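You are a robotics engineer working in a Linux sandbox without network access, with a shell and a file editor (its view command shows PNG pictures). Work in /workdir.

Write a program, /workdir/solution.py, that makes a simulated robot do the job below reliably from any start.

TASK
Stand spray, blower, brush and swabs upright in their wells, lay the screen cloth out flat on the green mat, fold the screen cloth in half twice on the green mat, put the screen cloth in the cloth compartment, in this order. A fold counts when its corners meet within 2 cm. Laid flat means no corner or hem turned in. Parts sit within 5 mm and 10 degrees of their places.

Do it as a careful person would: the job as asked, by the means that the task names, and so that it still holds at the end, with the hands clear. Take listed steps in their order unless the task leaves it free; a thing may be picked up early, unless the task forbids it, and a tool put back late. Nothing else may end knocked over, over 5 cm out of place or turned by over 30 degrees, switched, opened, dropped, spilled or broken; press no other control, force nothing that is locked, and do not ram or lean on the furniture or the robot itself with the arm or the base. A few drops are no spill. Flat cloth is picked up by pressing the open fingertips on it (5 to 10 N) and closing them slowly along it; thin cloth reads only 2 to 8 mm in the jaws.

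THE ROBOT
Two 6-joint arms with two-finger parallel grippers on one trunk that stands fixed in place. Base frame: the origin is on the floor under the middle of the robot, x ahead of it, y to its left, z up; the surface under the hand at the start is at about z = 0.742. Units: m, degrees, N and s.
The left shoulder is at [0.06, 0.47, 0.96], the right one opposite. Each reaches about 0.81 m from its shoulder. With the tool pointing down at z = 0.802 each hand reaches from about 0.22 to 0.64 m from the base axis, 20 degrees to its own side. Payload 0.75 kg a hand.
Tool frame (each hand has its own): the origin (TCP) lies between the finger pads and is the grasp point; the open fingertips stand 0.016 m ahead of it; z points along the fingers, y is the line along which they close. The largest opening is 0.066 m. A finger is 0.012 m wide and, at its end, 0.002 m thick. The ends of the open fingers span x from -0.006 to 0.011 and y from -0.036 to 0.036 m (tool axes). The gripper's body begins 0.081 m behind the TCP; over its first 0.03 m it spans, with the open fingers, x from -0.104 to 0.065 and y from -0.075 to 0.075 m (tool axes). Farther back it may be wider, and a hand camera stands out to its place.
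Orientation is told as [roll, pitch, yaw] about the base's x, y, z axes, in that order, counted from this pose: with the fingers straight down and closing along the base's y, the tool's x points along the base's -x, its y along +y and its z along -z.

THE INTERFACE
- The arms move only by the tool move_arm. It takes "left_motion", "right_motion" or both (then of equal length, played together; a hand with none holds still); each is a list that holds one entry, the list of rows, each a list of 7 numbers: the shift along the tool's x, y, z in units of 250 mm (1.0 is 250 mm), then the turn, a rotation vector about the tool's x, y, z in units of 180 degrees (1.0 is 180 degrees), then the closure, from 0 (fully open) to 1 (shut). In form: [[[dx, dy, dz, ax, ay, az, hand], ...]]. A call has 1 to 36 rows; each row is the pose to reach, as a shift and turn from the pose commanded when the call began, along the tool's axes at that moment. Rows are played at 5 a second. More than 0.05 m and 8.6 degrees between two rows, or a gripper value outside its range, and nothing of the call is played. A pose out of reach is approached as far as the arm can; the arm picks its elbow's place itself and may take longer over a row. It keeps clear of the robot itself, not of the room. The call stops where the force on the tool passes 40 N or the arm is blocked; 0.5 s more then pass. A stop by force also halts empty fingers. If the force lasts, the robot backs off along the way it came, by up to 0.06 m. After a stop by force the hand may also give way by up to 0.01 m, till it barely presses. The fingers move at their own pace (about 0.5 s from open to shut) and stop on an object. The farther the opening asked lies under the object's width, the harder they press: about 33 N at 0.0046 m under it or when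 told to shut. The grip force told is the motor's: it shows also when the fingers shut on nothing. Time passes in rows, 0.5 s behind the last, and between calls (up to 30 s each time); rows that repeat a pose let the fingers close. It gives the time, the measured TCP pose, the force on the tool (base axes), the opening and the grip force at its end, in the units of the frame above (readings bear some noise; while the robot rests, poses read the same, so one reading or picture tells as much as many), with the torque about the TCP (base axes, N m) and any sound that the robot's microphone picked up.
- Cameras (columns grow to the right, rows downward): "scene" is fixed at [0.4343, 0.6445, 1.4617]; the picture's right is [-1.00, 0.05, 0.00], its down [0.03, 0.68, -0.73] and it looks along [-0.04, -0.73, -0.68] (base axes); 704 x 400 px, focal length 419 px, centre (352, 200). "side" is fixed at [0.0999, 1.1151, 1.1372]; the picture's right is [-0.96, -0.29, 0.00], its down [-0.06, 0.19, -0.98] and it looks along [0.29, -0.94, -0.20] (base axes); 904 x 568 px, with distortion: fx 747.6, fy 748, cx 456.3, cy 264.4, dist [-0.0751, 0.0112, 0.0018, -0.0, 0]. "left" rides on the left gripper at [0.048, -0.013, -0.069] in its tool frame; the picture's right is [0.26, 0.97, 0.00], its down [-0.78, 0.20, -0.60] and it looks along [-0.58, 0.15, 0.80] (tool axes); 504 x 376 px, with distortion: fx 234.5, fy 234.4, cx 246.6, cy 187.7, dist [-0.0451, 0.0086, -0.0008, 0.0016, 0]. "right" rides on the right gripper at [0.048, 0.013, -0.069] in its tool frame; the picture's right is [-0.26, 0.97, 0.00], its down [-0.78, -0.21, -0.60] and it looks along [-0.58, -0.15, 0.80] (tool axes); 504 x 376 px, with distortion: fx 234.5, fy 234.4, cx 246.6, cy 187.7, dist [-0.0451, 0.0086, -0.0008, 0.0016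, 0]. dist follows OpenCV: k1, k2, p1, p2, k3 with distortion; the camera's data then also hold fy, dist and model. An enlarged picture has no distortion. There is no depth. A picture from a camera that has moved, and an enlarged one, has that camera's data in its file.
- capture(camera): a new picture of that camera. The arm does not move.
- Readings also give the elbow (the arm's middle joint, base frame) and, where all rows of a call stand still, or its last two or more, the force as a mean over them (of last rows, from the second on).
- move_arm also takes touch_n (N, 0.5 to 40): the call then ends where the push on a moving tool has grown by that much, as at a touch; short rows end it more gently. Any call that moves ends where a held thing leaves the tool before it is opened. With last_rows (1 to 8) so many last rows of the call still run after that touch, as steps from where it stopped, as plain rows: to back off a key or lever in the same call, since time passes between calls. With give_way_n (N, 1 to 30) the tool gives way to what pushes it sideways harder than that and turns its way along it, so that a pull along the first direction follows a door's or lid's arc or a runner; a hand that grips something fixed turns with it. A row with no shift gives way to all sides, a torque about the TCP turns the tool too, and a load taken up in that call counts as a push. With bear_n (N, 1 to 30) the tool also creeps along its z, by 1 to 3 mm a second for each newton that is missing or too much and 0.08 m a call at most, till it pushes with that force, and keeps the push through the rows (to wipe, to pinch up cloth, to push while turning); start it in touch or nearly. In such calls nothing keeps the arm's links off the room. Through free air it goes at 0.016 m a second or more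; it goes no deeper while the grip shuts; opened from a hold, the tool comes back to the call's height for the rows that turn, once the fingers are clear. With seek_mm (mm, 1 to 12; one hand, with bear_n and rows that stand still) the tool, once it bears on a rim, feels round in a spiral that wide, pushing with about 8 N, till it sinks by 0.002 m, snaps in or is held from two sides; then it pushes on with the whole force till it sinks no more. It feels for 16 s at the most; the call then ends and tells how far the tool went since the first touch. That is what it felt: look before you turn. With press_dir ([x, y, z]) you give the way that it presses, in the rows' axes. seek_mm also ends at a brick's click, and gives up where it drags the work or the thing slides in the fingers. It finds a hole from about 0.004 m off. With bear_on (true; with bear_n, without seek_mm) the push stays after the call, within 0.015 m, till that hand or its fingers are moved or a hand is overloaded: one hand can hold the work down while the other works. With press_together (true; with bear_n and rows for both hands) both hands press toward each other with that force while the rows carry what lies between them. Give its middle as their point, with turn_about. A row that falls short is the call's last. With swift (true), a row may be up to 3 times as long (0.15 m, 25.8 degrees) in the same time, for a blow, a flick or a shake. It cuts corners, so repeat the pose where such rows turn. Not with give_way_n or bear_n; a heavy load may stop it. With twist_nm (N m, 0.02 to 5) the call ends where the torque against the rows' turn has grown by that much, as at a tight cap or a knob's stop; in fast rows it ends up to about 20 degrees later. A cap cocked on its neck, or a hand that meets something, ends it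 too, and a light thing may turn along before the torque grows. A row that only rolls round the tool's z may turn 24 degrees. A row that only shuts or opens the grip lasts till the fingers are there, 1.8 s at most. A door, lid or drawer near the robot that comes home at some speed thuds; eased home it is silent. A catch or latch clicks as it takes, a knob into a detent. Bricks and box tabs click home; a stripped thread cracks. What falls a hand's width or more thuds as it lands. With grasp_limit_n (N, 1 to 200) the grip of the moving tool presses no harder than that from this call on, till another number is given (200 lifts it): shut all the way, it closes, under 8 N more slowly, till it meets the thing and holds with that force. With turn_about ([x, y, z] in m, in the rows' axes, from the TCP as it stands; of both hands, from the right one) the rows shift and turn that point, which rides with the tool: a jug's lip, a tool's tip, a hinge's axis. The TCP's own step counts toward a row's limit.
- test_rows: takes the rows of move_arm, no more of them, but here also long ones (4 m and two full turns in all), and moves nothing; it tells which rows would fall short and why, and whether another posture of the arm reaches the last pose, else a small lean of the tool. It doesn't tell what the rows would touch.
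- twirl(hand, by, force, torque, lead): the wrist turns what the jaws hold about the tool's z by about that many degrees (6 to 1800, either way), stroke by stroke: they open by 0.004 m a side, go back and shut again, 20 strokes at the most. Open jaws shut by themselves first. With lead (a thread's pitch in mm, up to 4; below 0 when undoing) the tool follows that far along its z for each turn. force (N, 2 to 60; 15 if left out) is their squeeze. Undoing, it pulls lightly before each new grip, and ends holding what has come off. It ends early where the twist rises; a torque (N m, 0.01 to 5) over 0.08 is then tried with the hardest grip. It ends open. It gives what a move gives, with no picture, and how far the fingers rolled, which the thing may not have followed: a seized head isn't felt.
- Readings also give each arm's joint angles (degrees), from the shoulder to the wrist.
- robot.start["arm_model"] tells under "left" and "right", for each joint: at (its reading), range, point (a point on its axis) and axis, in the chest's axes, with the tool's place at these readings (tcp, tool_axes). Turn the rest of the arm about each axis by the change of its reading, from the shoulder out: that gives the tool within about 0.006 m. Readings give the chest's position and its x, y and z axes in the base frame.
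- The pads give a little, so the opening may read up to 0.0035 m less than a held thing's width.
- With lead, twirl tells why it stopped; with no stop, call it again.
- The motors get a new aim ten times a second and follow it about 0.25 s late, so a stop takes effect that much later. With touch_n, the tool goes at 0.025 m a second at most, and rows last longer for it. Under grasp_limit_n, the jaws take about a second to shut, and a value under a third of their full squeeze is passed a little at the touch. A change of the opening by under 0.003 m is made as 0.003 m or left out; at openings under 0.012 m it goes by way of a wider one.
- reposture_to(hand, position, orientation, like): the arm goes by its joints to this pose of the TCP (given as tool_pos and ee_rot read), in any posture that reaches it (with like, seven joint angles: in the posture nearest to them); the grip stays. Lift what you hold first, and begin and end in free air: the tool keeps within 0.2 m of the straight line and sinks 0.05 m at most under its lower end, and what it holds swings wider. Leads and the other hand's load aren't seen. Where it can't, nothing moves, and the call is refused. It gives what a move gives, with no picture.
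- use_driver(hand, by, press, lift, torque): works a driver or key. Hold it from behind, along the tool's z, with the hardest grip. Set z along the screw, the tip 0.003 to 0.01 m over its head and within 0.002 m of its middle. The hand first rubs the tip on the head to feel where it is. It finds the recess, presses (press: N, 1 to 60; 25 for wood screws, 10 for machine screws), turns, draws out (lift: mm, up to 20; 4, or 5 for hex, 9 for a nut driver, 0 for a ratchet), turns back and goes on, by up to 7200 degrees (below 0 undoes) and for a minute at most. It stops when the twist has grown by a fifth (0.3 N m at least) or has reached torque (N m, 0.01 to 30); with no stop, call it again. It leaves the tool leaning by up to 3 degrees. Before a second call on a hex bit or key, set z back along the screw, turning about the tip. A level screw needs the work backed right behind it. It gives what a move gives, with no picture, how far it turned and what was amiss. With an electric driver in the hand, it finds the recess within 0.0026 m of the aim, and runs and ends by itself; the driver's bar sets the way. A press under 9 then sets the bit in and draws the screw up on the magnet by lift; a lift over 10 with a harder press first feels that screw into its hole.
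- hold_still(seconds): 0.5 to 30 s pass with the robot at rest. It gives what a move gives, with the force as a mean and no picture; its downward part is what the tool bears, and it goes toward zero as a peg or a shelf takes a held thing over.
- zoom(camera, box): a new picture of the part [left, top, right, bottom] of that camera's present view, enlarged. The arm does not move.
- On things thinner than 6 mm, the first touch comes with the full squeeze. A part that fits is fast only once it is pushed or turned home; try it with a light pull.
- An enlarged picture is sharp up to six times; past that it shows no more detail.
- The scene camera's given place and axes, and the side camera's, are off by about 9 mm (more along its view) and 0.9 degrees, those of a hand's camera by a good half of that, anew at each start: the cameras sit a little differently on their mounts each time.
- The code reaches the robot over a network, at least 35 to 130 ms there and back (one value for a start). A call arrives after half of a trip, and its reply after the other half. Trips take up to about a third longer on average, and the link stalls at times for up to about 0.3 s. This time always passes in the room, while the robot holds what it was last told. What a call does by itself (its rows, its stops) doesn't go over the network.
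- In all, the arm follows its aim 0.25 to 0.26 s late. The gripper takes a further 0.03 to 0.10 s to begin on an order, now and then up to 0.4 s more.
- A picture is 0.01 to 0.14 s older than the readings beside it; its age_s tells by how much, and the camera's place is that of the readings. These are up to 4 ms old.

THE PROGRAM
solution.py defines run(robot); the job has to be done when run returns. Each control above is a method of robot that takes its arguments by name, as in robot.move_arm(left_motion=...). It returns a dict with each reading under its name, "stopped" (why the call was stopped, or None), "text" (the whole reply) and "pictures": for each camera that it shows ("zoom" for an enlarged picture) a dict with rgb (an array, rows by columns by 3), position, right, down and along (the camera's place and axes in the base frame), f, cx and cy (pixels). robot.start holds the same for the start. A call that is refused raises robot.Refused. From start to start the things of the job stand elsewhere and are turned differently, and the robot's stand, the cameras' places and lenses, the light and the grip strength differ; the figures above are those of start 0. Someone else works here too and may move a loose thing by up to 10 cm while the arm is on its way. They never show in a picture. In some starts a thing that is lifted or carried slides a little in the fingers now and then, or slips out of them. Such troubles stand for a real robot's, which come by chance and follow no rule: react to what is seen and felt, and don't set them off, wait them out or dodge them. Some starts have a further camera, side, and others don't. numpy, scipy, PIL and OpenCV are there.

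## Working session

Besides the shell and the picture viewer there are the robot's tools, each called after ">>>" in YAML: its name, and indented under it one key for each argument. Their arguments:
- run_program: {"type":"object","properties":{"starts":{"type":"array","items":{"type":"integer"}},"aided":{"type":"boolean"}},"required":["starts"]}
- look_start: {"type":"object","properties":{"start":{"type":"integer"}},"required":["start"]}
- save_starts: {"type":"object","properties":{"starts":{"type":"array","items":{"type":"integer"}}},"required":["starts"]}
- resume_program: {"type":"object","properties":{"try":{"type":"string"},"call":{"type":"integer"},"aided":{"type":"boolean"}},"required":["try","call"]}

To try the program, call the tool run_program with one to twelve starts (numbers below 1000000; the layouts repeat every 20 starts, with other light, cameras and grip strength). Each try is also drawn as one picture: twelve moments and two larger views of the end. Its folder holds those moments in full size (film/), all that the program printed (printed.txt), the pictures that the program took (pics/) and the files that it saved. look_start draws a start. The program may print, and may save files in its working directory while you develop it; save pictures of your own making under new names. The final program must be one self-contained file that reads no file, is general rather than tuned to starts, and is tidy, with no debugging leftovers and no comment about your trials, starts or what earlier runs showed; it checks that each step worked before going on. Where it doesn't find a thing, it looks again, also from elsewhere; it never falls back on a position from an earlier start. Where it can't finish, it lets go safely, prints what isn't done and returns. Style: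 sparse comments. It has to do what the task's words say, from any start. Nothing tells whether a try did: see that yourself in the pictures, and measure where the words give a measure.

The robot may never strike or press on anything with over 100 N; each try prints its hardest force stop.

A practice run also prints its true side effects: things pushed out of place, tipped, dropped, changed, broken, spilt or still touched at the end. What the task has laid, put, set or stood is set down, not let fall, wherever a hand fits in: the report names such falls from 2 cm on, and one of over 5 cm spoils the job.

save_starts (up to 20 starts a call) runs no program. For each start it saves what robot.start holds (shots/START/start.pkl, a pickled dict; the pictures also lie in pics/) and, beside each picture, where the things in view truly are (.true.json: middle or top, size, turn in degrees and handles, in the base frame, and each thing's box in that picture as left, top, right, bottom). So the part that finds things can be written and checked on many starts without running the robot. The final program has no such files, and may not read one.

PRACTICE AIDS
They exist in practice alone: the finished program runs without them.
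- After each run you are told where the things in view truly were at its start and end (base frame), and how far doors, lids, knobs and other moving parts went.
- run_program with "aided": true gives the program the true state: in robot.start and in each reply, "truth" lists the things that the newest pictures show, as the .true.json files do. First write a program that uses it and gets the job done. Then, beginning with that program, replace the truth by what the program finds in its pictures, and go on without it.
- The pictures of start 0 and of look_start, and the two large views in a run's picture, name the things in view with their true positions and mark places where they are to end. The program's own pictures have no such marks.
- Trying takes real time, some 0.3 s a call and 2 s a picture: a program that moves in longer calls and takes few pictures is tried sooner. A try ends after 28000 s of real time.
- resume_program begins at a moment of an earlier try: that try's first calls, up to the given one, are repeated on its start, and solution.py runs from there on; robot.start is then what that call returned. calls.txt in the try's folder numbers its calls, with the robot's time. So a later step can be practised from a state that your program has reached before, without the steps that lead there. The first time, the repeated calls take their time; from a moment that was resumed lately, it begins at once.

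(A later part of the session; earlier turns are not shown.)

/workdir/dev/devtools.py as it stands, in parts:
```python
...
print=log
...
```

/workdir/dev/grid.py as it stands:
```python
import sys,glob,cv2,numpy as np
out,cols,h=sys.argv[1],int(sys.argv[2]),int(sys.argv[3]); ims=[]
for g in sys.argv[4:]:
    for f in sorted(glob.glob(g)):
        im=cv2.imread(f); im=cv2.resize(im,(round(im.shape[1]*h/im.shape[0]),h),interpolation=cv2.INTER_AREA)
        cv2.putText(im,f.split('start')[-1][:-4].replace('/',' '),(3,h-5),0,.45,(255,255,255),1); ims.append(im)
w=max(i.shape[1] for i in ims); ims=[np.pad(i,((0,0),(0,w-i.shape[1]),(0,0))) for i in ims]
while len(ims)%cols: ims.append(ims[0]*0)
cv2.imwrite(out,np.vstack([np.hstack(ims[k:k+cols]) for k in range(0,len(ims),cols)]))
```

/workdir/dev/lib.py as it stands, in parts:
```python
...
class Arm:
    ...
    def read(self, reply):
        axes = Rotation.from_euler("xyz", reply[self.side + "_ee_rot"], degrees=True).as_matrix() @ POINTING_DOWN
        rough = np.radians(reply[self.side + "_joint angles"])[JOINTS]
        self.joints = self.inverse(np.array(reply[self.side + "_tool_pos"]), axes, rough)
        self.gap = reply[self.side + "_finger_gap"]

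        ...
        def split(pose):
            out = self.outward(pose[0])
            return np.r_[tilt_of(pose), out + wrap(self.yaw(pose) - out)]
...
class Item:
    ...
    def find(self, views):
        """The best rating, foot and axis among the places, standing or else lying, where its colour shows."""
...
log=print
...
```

View /workdir/tmp/g.png

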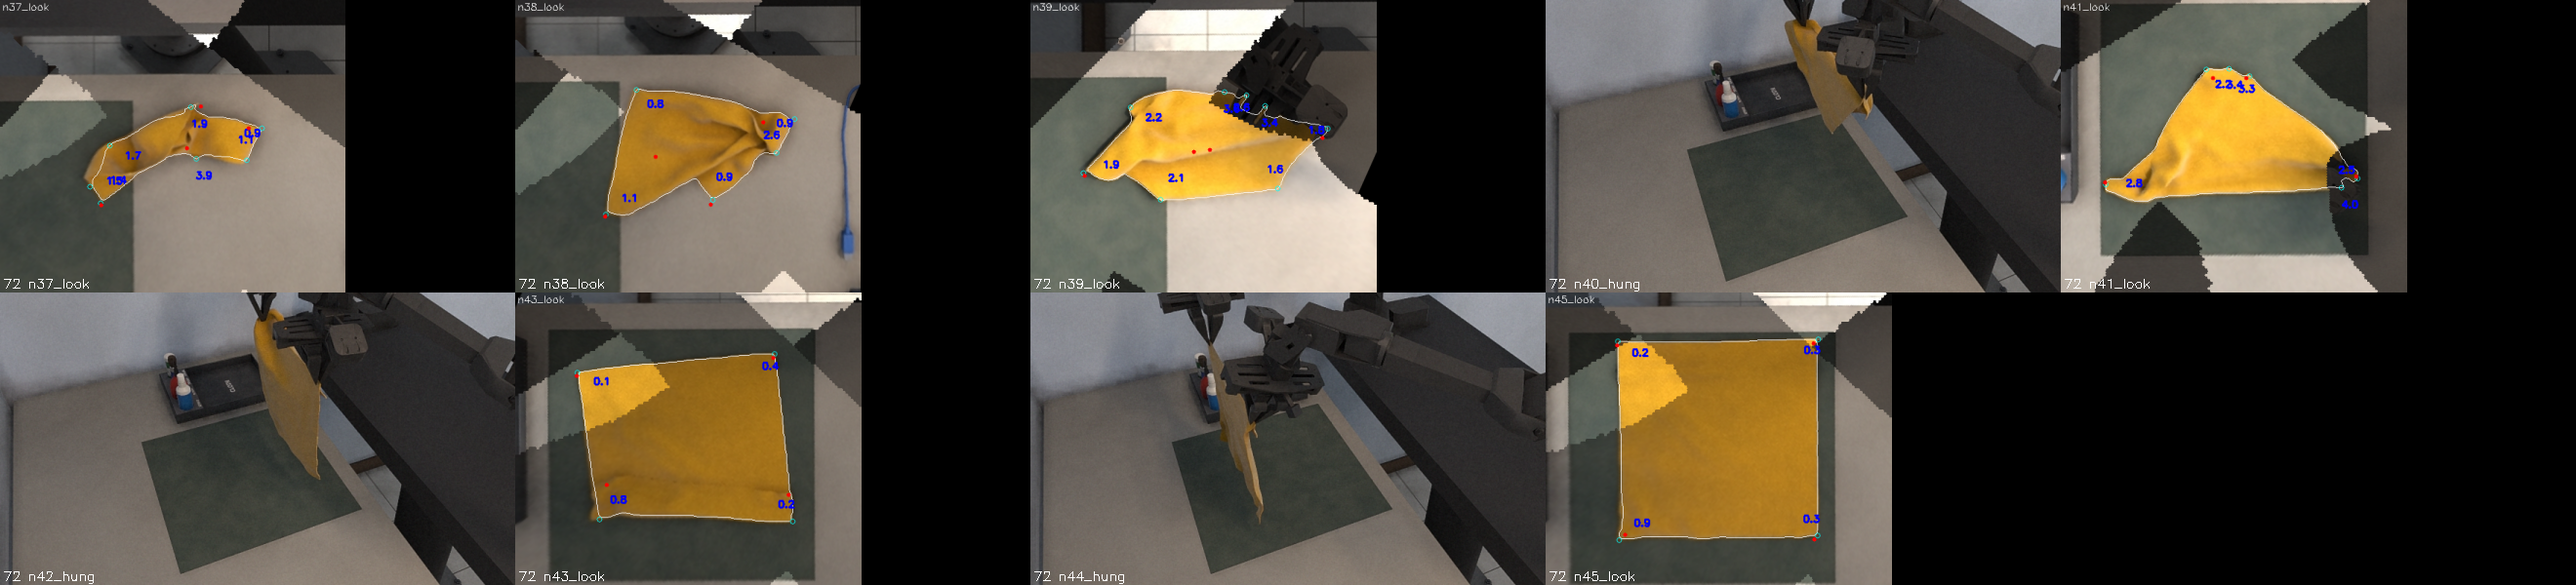

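```bash
cd /workdir; cut -c1-250 runs/080*/log.txt | grep -v "^n0" ; grep -h -E "PACKET|STRIP" runs/05[3-8]*/log.txt | sed 's/.*\]\] [01]\.[0-9]* //' | cut -c1-140; echo; python3 dev/sm.py runs/063_* | grep -E "PK|STRIP" | cut -c1-200
```

```text
VARIANT 0
shift [0. 0.] 0.83 72
scooped tip [371, -197, 743] rel [[47, -44, 1], [57, -18, 31], [138, 227, 2], [133, 231, 1]] max 288 288 top 31 0.0078
depth 0.026877611763173076
s1 [[418, -241, 743], [428, -215, 773], [509, 30, 744], [504, 34, 743]] STRIP [5, -4, 1]=6 [10, 26, 30]=40 [0.066, 0.0078]
over tip [430, 22, 758] rel [[53, -41, 21], [63, -8, 41], [79, 8, 2], [74, 12, 1]] max 60 57 top 58 0.0075
s2 [[483, -19, 763], [493, 14, 783], [509, 30, 744], [504, 34, 743]] PACKET max 60 [[-14, -34, 21], [-4, -1, 41], [12, 15, 2], [7, 19, 1]] top 58 [0.066, 0.0075]
free tip [424, 45, 845] rel [[79, -20, 22], [84, -12, 2], [85, -14, 1], [80, -11, 1]] max 23 9 top 22 0.0216
s3 [[503, 25, 764], [508, 33, 744], [509, 31, 743], [504, 34, 743]] PACKET max 22 [[-3, -6, 22], [2, 2, 2], [3, 0, 1], [-2, 3, 1]] top 22 [0.066, 0.0216]
shift [ 0.001 -0.001] 0.86 67
clasped 0.0021
ell 0.13575690593801545
grabbed tip [404, -78, 745] rel [[99, 89, 19], [104, 111, 2], [105, 109, 1], [100, 112, 1]] max 29 23 top 35 0.0021
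released tip [384, -517, 855] rel [[73, 113, 19], [64, 150, 5], [65, 149, 4], [62, 150, 3]] max 42 39 top 35 0.0351
s9 [[457, -404, 761], [448, -367, 747], [449, -368, 746], [446, -367, 745]] PACKET max 41 [[7, -28, 19], [-2, 10, 5], [-1, 9, 4], [-4, 10, 3]] top 35 [0.066, 0.0351]
STRIP [3, 4, 2]=5 [-6, -4, 0]=7 [0.0659, 0.0659] ('area 0.505', [0.148, 0.3])
s1 [[460, 52, 746], [452, -239, 752], [444, -243, 753], [457, 48, 744]] STRIP [3, 4, 2]=5 [-8, -4, 1]=9 [0.0659, 0.0045]
s4 [[460, 52, 747], [457, 2, 756], [450, 0, 754], [457, 48, 744]] PACKET max 53 [[4, 26, 5], [1, -24, 14], [-6, -26, 12], [1, 22, 2]] top 51
s5 [[460, 52, 746], [468, 65, 770], [463, 62, 772], [457, 48, 744]] PACKET max 32 [[-2, -5, 4], [6, 8, 28], [1, 5, 30], [-5, -9, 2]] top 51 
s6 [[461, 51, 745], [468, 78, 746], [463, 76, 747], [457, 48, 743]] PACKET max 32 [[-1, -12, 3], [6, 15, 4], [1, 13, 5], [-5, -15, 1]] top 1
STRIP [3, 4, 2]=5 [-6, -4, 0]=7 [0.0659, 0.0659] ('area 0.505', [0.148, 0.3])
s5 [[460, 51, 747], [468, 29, 771], [461, 9, 776], [457, 48, 744]] PACKET max 51 [[-2, 17, 5], [7, -5, 29], [-1, -25, 34], [-5, 14, 2]] top 
s6 [[460, 51, 747], [466, 45, 755], [461, 43, 756], [457, 48, 744]] PACKET max 14 [[-1, 4, 5], [5, -2, 13], [0, -4, 14], [-4, 1, 2]] top 20 
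STRIP [3, 4, 2]=5 [-6, -4, 0]=7 [0.0659, 0.0659] ('area 0.505', [0.148, 0.3])
s4 [[460, 52, 747], [457, -15, 760], [452, -15, 755], [457, 49, 744]] PACKET max 68 [[4, 34, 5], [1, -33, 18], [-5, -33, 13], [1, 31, 2]] to
s5 [[460, 52, 747], [465, 44, 763], [460, 42, 763], [457, 49, 744]] PACKET max 21 [[-1, 5, 5], [5, -3, 21], [-1, -5, 21], [-4, 2, 2]] top 25
s6 [[460, 52, 747], [467, 47, 755], [461, 45, 755], [457, 49, 744]] PACKET max 15 [[-1, 4, 5], [6, -1, 13], [0, -3, 13], [-4, 1, 2]] top 20 
STRIP [3, 4, 2]=5 [-6, -4, 0]=7 [0.0659, 0.0659] ('area 0.505', [0.148, 0.3])
s4 [[460, 51, 747], [457, -10, 758], [451, -10, 753], [457, 48, 744]] PACKET max 62 [[4, 31, 5], [1, -30, 16], [-5, -30, 11], [1, 28, 2]] to
s5 [[460, 51, 747], [465, 37, 770], [459, 34, 771], [457, 48, 744]] PACKET max 30 [[0, 8, 5], [5, -5, 28], [-1, -8, 29], [-3, 6, 2]] top 44 
s6 [[460, 51, 747], [466, 49, 754], [460, 47, 754], [457, 48, 744]] PACKET max 13 [[-1, 2, 5], [5, 0, 12], [-1, -2, 12], [-4, -1, 2]] top 20
STRIP [3, 4, 2]=5 [-6, -4, 0]=7 [0.0659, 0.0659] ('area 0.505', [0.148, 0.3])
s4 [[461, 51, 747], [454, 33, 769], [448, 10, 770], [458, 49, 744]] PACKET max 48 [[6, 15, 5], [-1, -3, 27], [-7, -26, 28], [3, 13, 2]] top 
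s5 [[461, 51, 747], [451, 43, 755], [446, 30, 758], [458, 49, 744]] PACKET max 28 [[7, 8, 5], [-3, 0, 13], [-8, -13, 16], [4, 6, 2]] top 29 
s6 [[461, 51, 746], [451, 44, 752], [445, 32, 755], [458, 49, 744]] PACKET max 26 [[7, 7, 4], [-3, 0, 10], [-9, -12, 13], [4, 5, 2]] top 28 
PACKET max 13 [[-1, 2, 5], [5, 0, 12], [-1, -2, 12], [-4, -1, 2]] top 20 [0.0659, 0.0658] ('area 0.256', [0.153, 0.148])
s1 [[451, -362, 749], [456, -363, 756], [458, -374, 755], [448, -365, 747]] PACKET max 15 [[-2, 4, 7], [3, 3, 14], [5, -8, 13], [-5, 1, 5]] 
PACKET max 16 [[-2, 5, 7], [3, 3, 14], [5, -9, 13], [-5, 2, 5]] top 24 [0.0659, 0.0659] ('area 0.248', [0.156, 0.152])
s2 [[451, -362, 749], [456, -364, 756], [458, -375, 755], [448, -365, 747]] PACKET max 16 [[-2, 5, 7], [3, 3, 14], [5, -9, 13], [-5, 2, 5]] 

   n46 c335 .51 STRIP 7,21 p4.2 
   n49 c356 .26 PK19 [[1,0,19],[5,3,1],[-1,1,2],[-5,-3,1]] p3.0 
   n56 c376 .26 PK21 [[5,-11,17],[1,4,5],[-2,5,5],[-4,2,3]] The kit is packed.
   n65 c568 .5 STRIP 23,32 p3 Stopped: the cloth cou
   n56 c443 .52 STRIP 16,28 p3.9 
   n59 c465 .27 PK28 [[6,2,25],[-17,-8,10],[7,4,1],[5,2,14]] p3.1 
   n66 c485 .26 PK39 [[6,5,26],[-22,-17,7],[9,7,3],[8,5,14]] The kit is packed.
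   n49 c375 .53 STRIP 9,15 p2 
   n52 c397 .26 PK23 [[3,9,18],[7,-2,5],[3,1,1],[-12,-9,15]] p3.3 
   n59 c417 .24 PK36 [[3,9,22],[8,-1,10],[4,11,3],[-16,-18,13]] The kit is packed.
   n48 c349 .52 STRIP 8,9 p3 
   n51 c371 .26 PK36 [[1,5,1],[-11,-18,26],[1,12,13],[10,1,3]] p8.8 
   n58 c391 .25 PK26 [[2,3,3],[-10,-13,20],[-1,10,18],[9,0,5]] The kit is packed.
   n51 c401 .53 STRIP 5,17 p4.3 
   n54 c426 .27 PK18 [[-3,1,1],[-3,-4,19],[4,5,12],[1,-2,6]] p9.1 
   n61 c446 .26 PK19 [[-3,2,3],[2,-11,16],[1,6,14],[-1,2,10]] The kit is packed.
   n52 c414 .52 STRIP 6,10 p3.2 
   n55 c435 .26 PK27 [[7,1,4],[-1,2,1],[-5,-10,25],[-1,8,6]] p7.4 
   n62 c455 .25 PK24 [[4,3,8],[-4,3,3],[-2,-11,23],[2,6,15]] The kit is packed.
   n48 c357 .5 STRIP 18,28 p7.3 
   n51 c379 .27 PK21 [[3,-4,20],[2,-1,2],[-1,3,5],[-5,3,1]] p3.6 
   n58 c401 .27 PK27 [[11,-14,12],[-1,3,7],[-4,7,10],[-6,5,3]] The kit is packed.
```

```bash
cd /workdir; cat > dev/ears.py <<'E'
import sys,re,numpy as np
for d in sys.argv[1:]:
    t=open(d+'/log.txt').read(); t=t[t.find('CHECKPOINT items'):]; out=[]
    for l in t.split('\n'):
        m=re.match(r'n(\d+)_(look|hung) c (\d+) t [\d.]+ w \d+ +(\[\[.*?\]\]) ([\d.]+)',l)
        if not m: continue
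        c=np.array(eval(m[4]))
        if m[2]=='hung' and c[:,2].max()>.95:
            out.append('n%s[%s]'%(m[1],' '.join('%d:%d'%(k,c[k,2]*1000-1000) for k in range(4) if c[k,2]>.96)))
        elif m[2]=='look': out.append('%s(%d,%d)'%(m[5][1:],c[1,2]*1000-742,c[3,2]*1000-742))
    print(d[-2:],' '.join(out))
E
python3 dev/ears.py runs/078_start* | cut -c1-700
```

```text
72 .2(-1,30) .39(-1,-1) .48(1,-1) n40[0:4 2:10] .49(1,2) n42[1:44 2:16] .79(2,3) n44[0:-13 3:-11] .98(16,2) .51(19,1) .27(3,4)
73 .21(-1,51) .32(-1,33) .47(-1,0) n43[0:-14 2:18] .63(1,9) n45[2:12 3:12] .84(1,10) n47[0:-14 1:-10] .98(1,1) .51(10,1) .27(15,7) .28(18,7) .28(10,7) .37(27,13) n63[1:51 3:24] .5(27,11) n65[0:12 1:50] .62(45,1) n67[0:40 3:10] .76(1,3) n69[0:35 3:53] .74(4,38) n71[1:-12 2:-5] .92(5,6) n73[0:6 3:6]
74 .23(-1,-1) .38(1,-1) .41(1,1) .38(1,1) .39(1,1) .42(1,-1) .39(1,7) .46(1,5) n45[1:12 3:16] .58(1,-1) n47[0:4 1:10] .76(3,1) n49[2:-12 3:12] .98(5,5) .5(7,1) .27(1,3)
75 .2(-1,28) .39(0,6) .39(1,1) n40[0:-20 2:18] .6(14,3) n42[2:22 3:16] .58(1,3) .48(-1,-1) .44(13,2) n46[0:32 2:16] .54(14,4) n48[2:22 3:16] .53(6,7) .43(6,-1) n51[0:10 2:-10] .56(13,3) n53[0:14 3:6] .55(10,4) .42(1,1) n56[0:-37 2:6] .59(11,10) n58[2:10 3:16] .55(1,8) .39(-1,-1) .35(1,1) .3(4,1) .31(1,1) .31(1,1) .38(-1,-1) .42(1,1) n67[0:2 2:-7] .58(1,1) n69[0:-1 3:28] .76(1,1) n71[1:26 2:12]
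76 .26(-1,-1) .35(4,1) .43(-1,-1) n40[0:-24 2:26] .56(3,2) n42[2:25 3:47] .62(2,3) n44[0:6 1:-14] .72(22,1) n46[2:20 3:6] .73(1,3) n48[0:6 1:-2] .75(3,1) n50[2:35 3:8] .73(3,3) n52[0:6 1:8] .74(9,1) n54[2:24 3:8] .72(2,3) n56[0:37 1:10] .77(7,1) n58[2:33 3:8] .72(4,5) n60[0:45 1:30] .85(16,1) n62[2:-8 3:-16]
77 .18(-1,-1) .35(6,30) .49(-1,4) .46(8,1) n41[1:-4 3:20] .5(1,1) n43[0:42 3:25] .57(10,33) n45[3:48] .48(1,1) .35(-1,3) .35(-1,1) .45(12,4) n50[1:-35 3:16] .5(1,19) n52[2:10 3:30] .77(1,20) n54[0:-13 1:-4] .99(1,1) .5(10,1) .26(10,1)
78 
79 .19(-1,26) .37(0,-1) .4(-1,6) n44[0:6 2:12] .55(9,1) n46[1:63 2:18] .57(12,4) .43(1,3) .42(-1,3) n50[0:-27 2:26] .61(11,2) n52[1:12 2:14] .61(14,1) .44(1,2) .37(19,1) .38(20,1) .38(20,1) .33(1,9) .33(27,2) n60[0:0 2:43] .61(1,1) n62[1:14 2:43] .74(2,7) n64[0:-7 3:-12] .96(21,9) n66[0:-17 3:-11] .89(21,11) n68[0:42 3:32] .84(1,7) n70[1:33 2:10]
80 .21(-1,-1) .33(8,-1) .46(-1,0) n40[0:-26 2:14] .51(1,1) n42[2:30 3:30] .6(1,4) n44[0:8 1:20] .79(16,2) n46[2:-23 3:-12] .8(11,1) n48[2:-22 3:-10] .8(12,1) n50[2:-28 3:-13] .86(12,1) n52[0:6 1:52] .91(14,2) n54[2:-10 3:-15] .97(13,1) n56[0:4 1:32] .86(1,1) n58[2:-4 3:-13] .0(13,1) .51(14,1)
81 .23(-1,-1) .4(5,4) n39[0:41 2:-12 3:35] .37(4,1) n41[1:2 3:48] .4(1,1) .31(1,18) .51(4,1) .44(-1,1) .47(9,1) n47[1:-11 3:14] .47(-1,1) n49[3:10] .57(4,4) n51[1:0 2:-7] .97(3,1) n53[0:2 1:6] .87(1,1) n55[2:-7 3:-16] .0(4,1) .51(7,1) .47(7,1) .41(1,9) n61[1:20 3:-14] .56(1,-1) n63[0:16 1:18] .81(15,1) n65[2:-13 3:-3]
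82 .22(-1,-1) .34(-1,-1) .43(1,-1) n40[0:2 2:14] .49(4,1) n42[1:18 2:10 3:10] .41(22,3) .46(7,1) .43(1,-1) .35(1,17) n47[0:10 2:10] .38(1,1) n49[0:16 1:-33 3:0] .31(6,12) .31(2,11) .4(-1,-1) .32(1,9) .44(-1,3) .26(1,10) .34(1,15) n57[0:4 2:41] .5(1,7) n59[0:6 1:20] .65(3,1) .37(14,10) .42(12,18) .42(12,18)
83 .19(-1,31) .35(-1,0) n39[0:64 2:-13] .47(2,3) n41[0:56 1:8] .79(3,1) n43[2:-14 3:-5] .0(5,1) .51(5,5) .29(1,7)
```

```bash
cd /workdir; python3 dev/grid.py tmp/g.png 8 230 'runs/078_start75/n*_look.png' 
```

```text
(no output)
```

View /workdir/tmp/g.png

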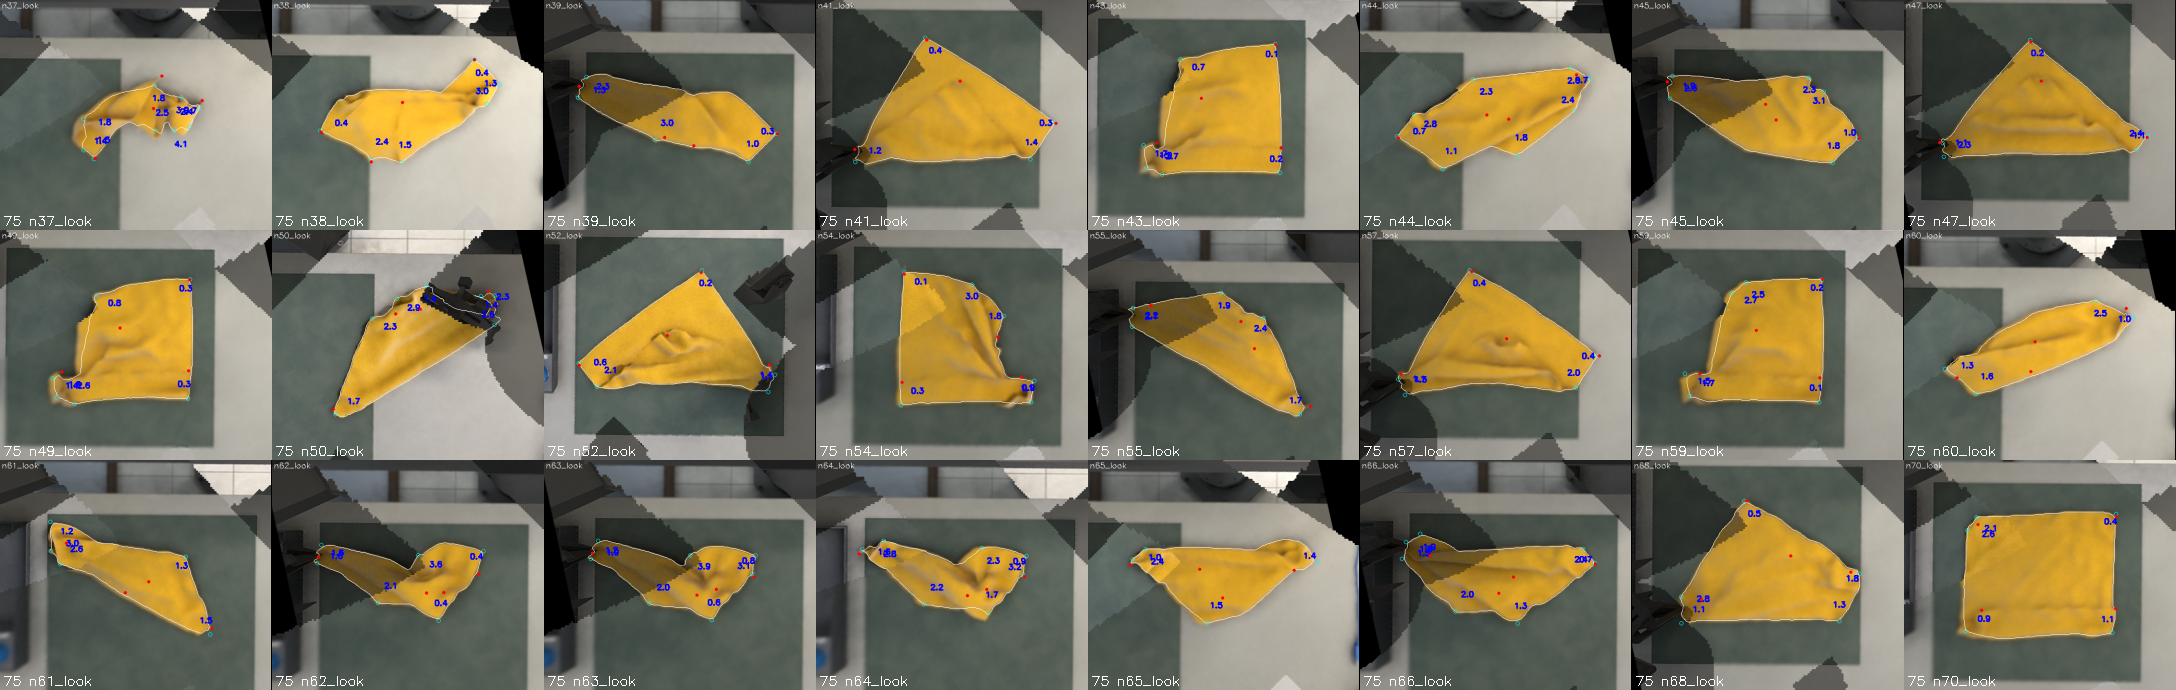

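```bash
cd /workdir; python3 dev/grid.py tmp/g.png 9 215 'runs/078_start76/n*_look.png' 'runs/078_start80/n*_look.png' 
```

```text
(no output)
```

View /workdir/tmp/g.png

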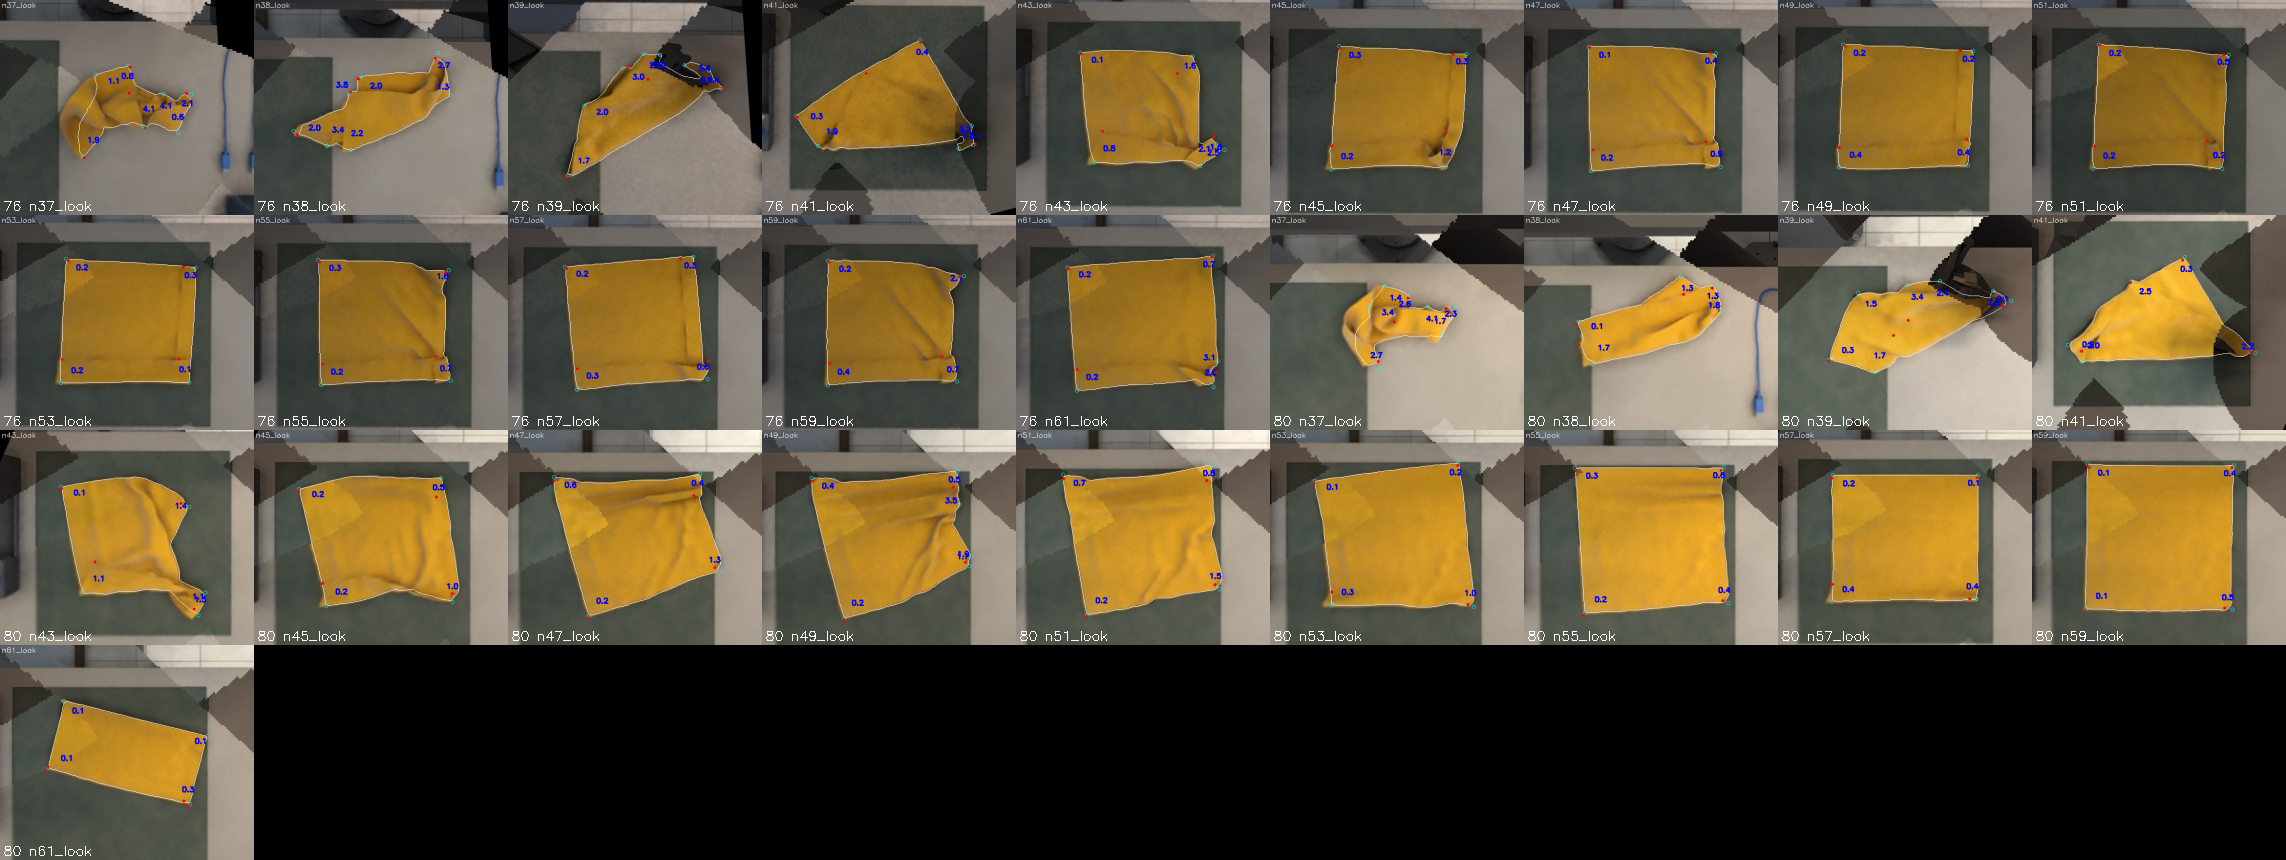

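```bash
cd /workdir; python3 dev/grid.py tmp/g.png 10 200 'runs/078_start82/n*_look.png' 'runs/078_start74/n[34]*_look.png' 'runs/078_start81/n[34]*_look.png' ; grep -h -E "^hanging" runs/078_start{82,74,81}/log.txt | awk '{printf "%s/%s ", $2,$4} END {print ""}'
```

```text
0.221/0.228 0.332/0.342 0.308/0.312 0.319/0.328 0.405/0.307 0.315/0.327 0.306/0.305 0.319/0.324 0.4/0.319 0.403/0.323 0.403/0.271 0.414/0.302 0.294/0.297 0.302/0.312 0.411/0.326 0.386/0.327 0.22/0.226 0.367/0.331 0.409/0.329 0.333/0.338 0.23/0.229 0.318/0.328 0.328/0.341 0.377/0.293 0.331/0.333 
```

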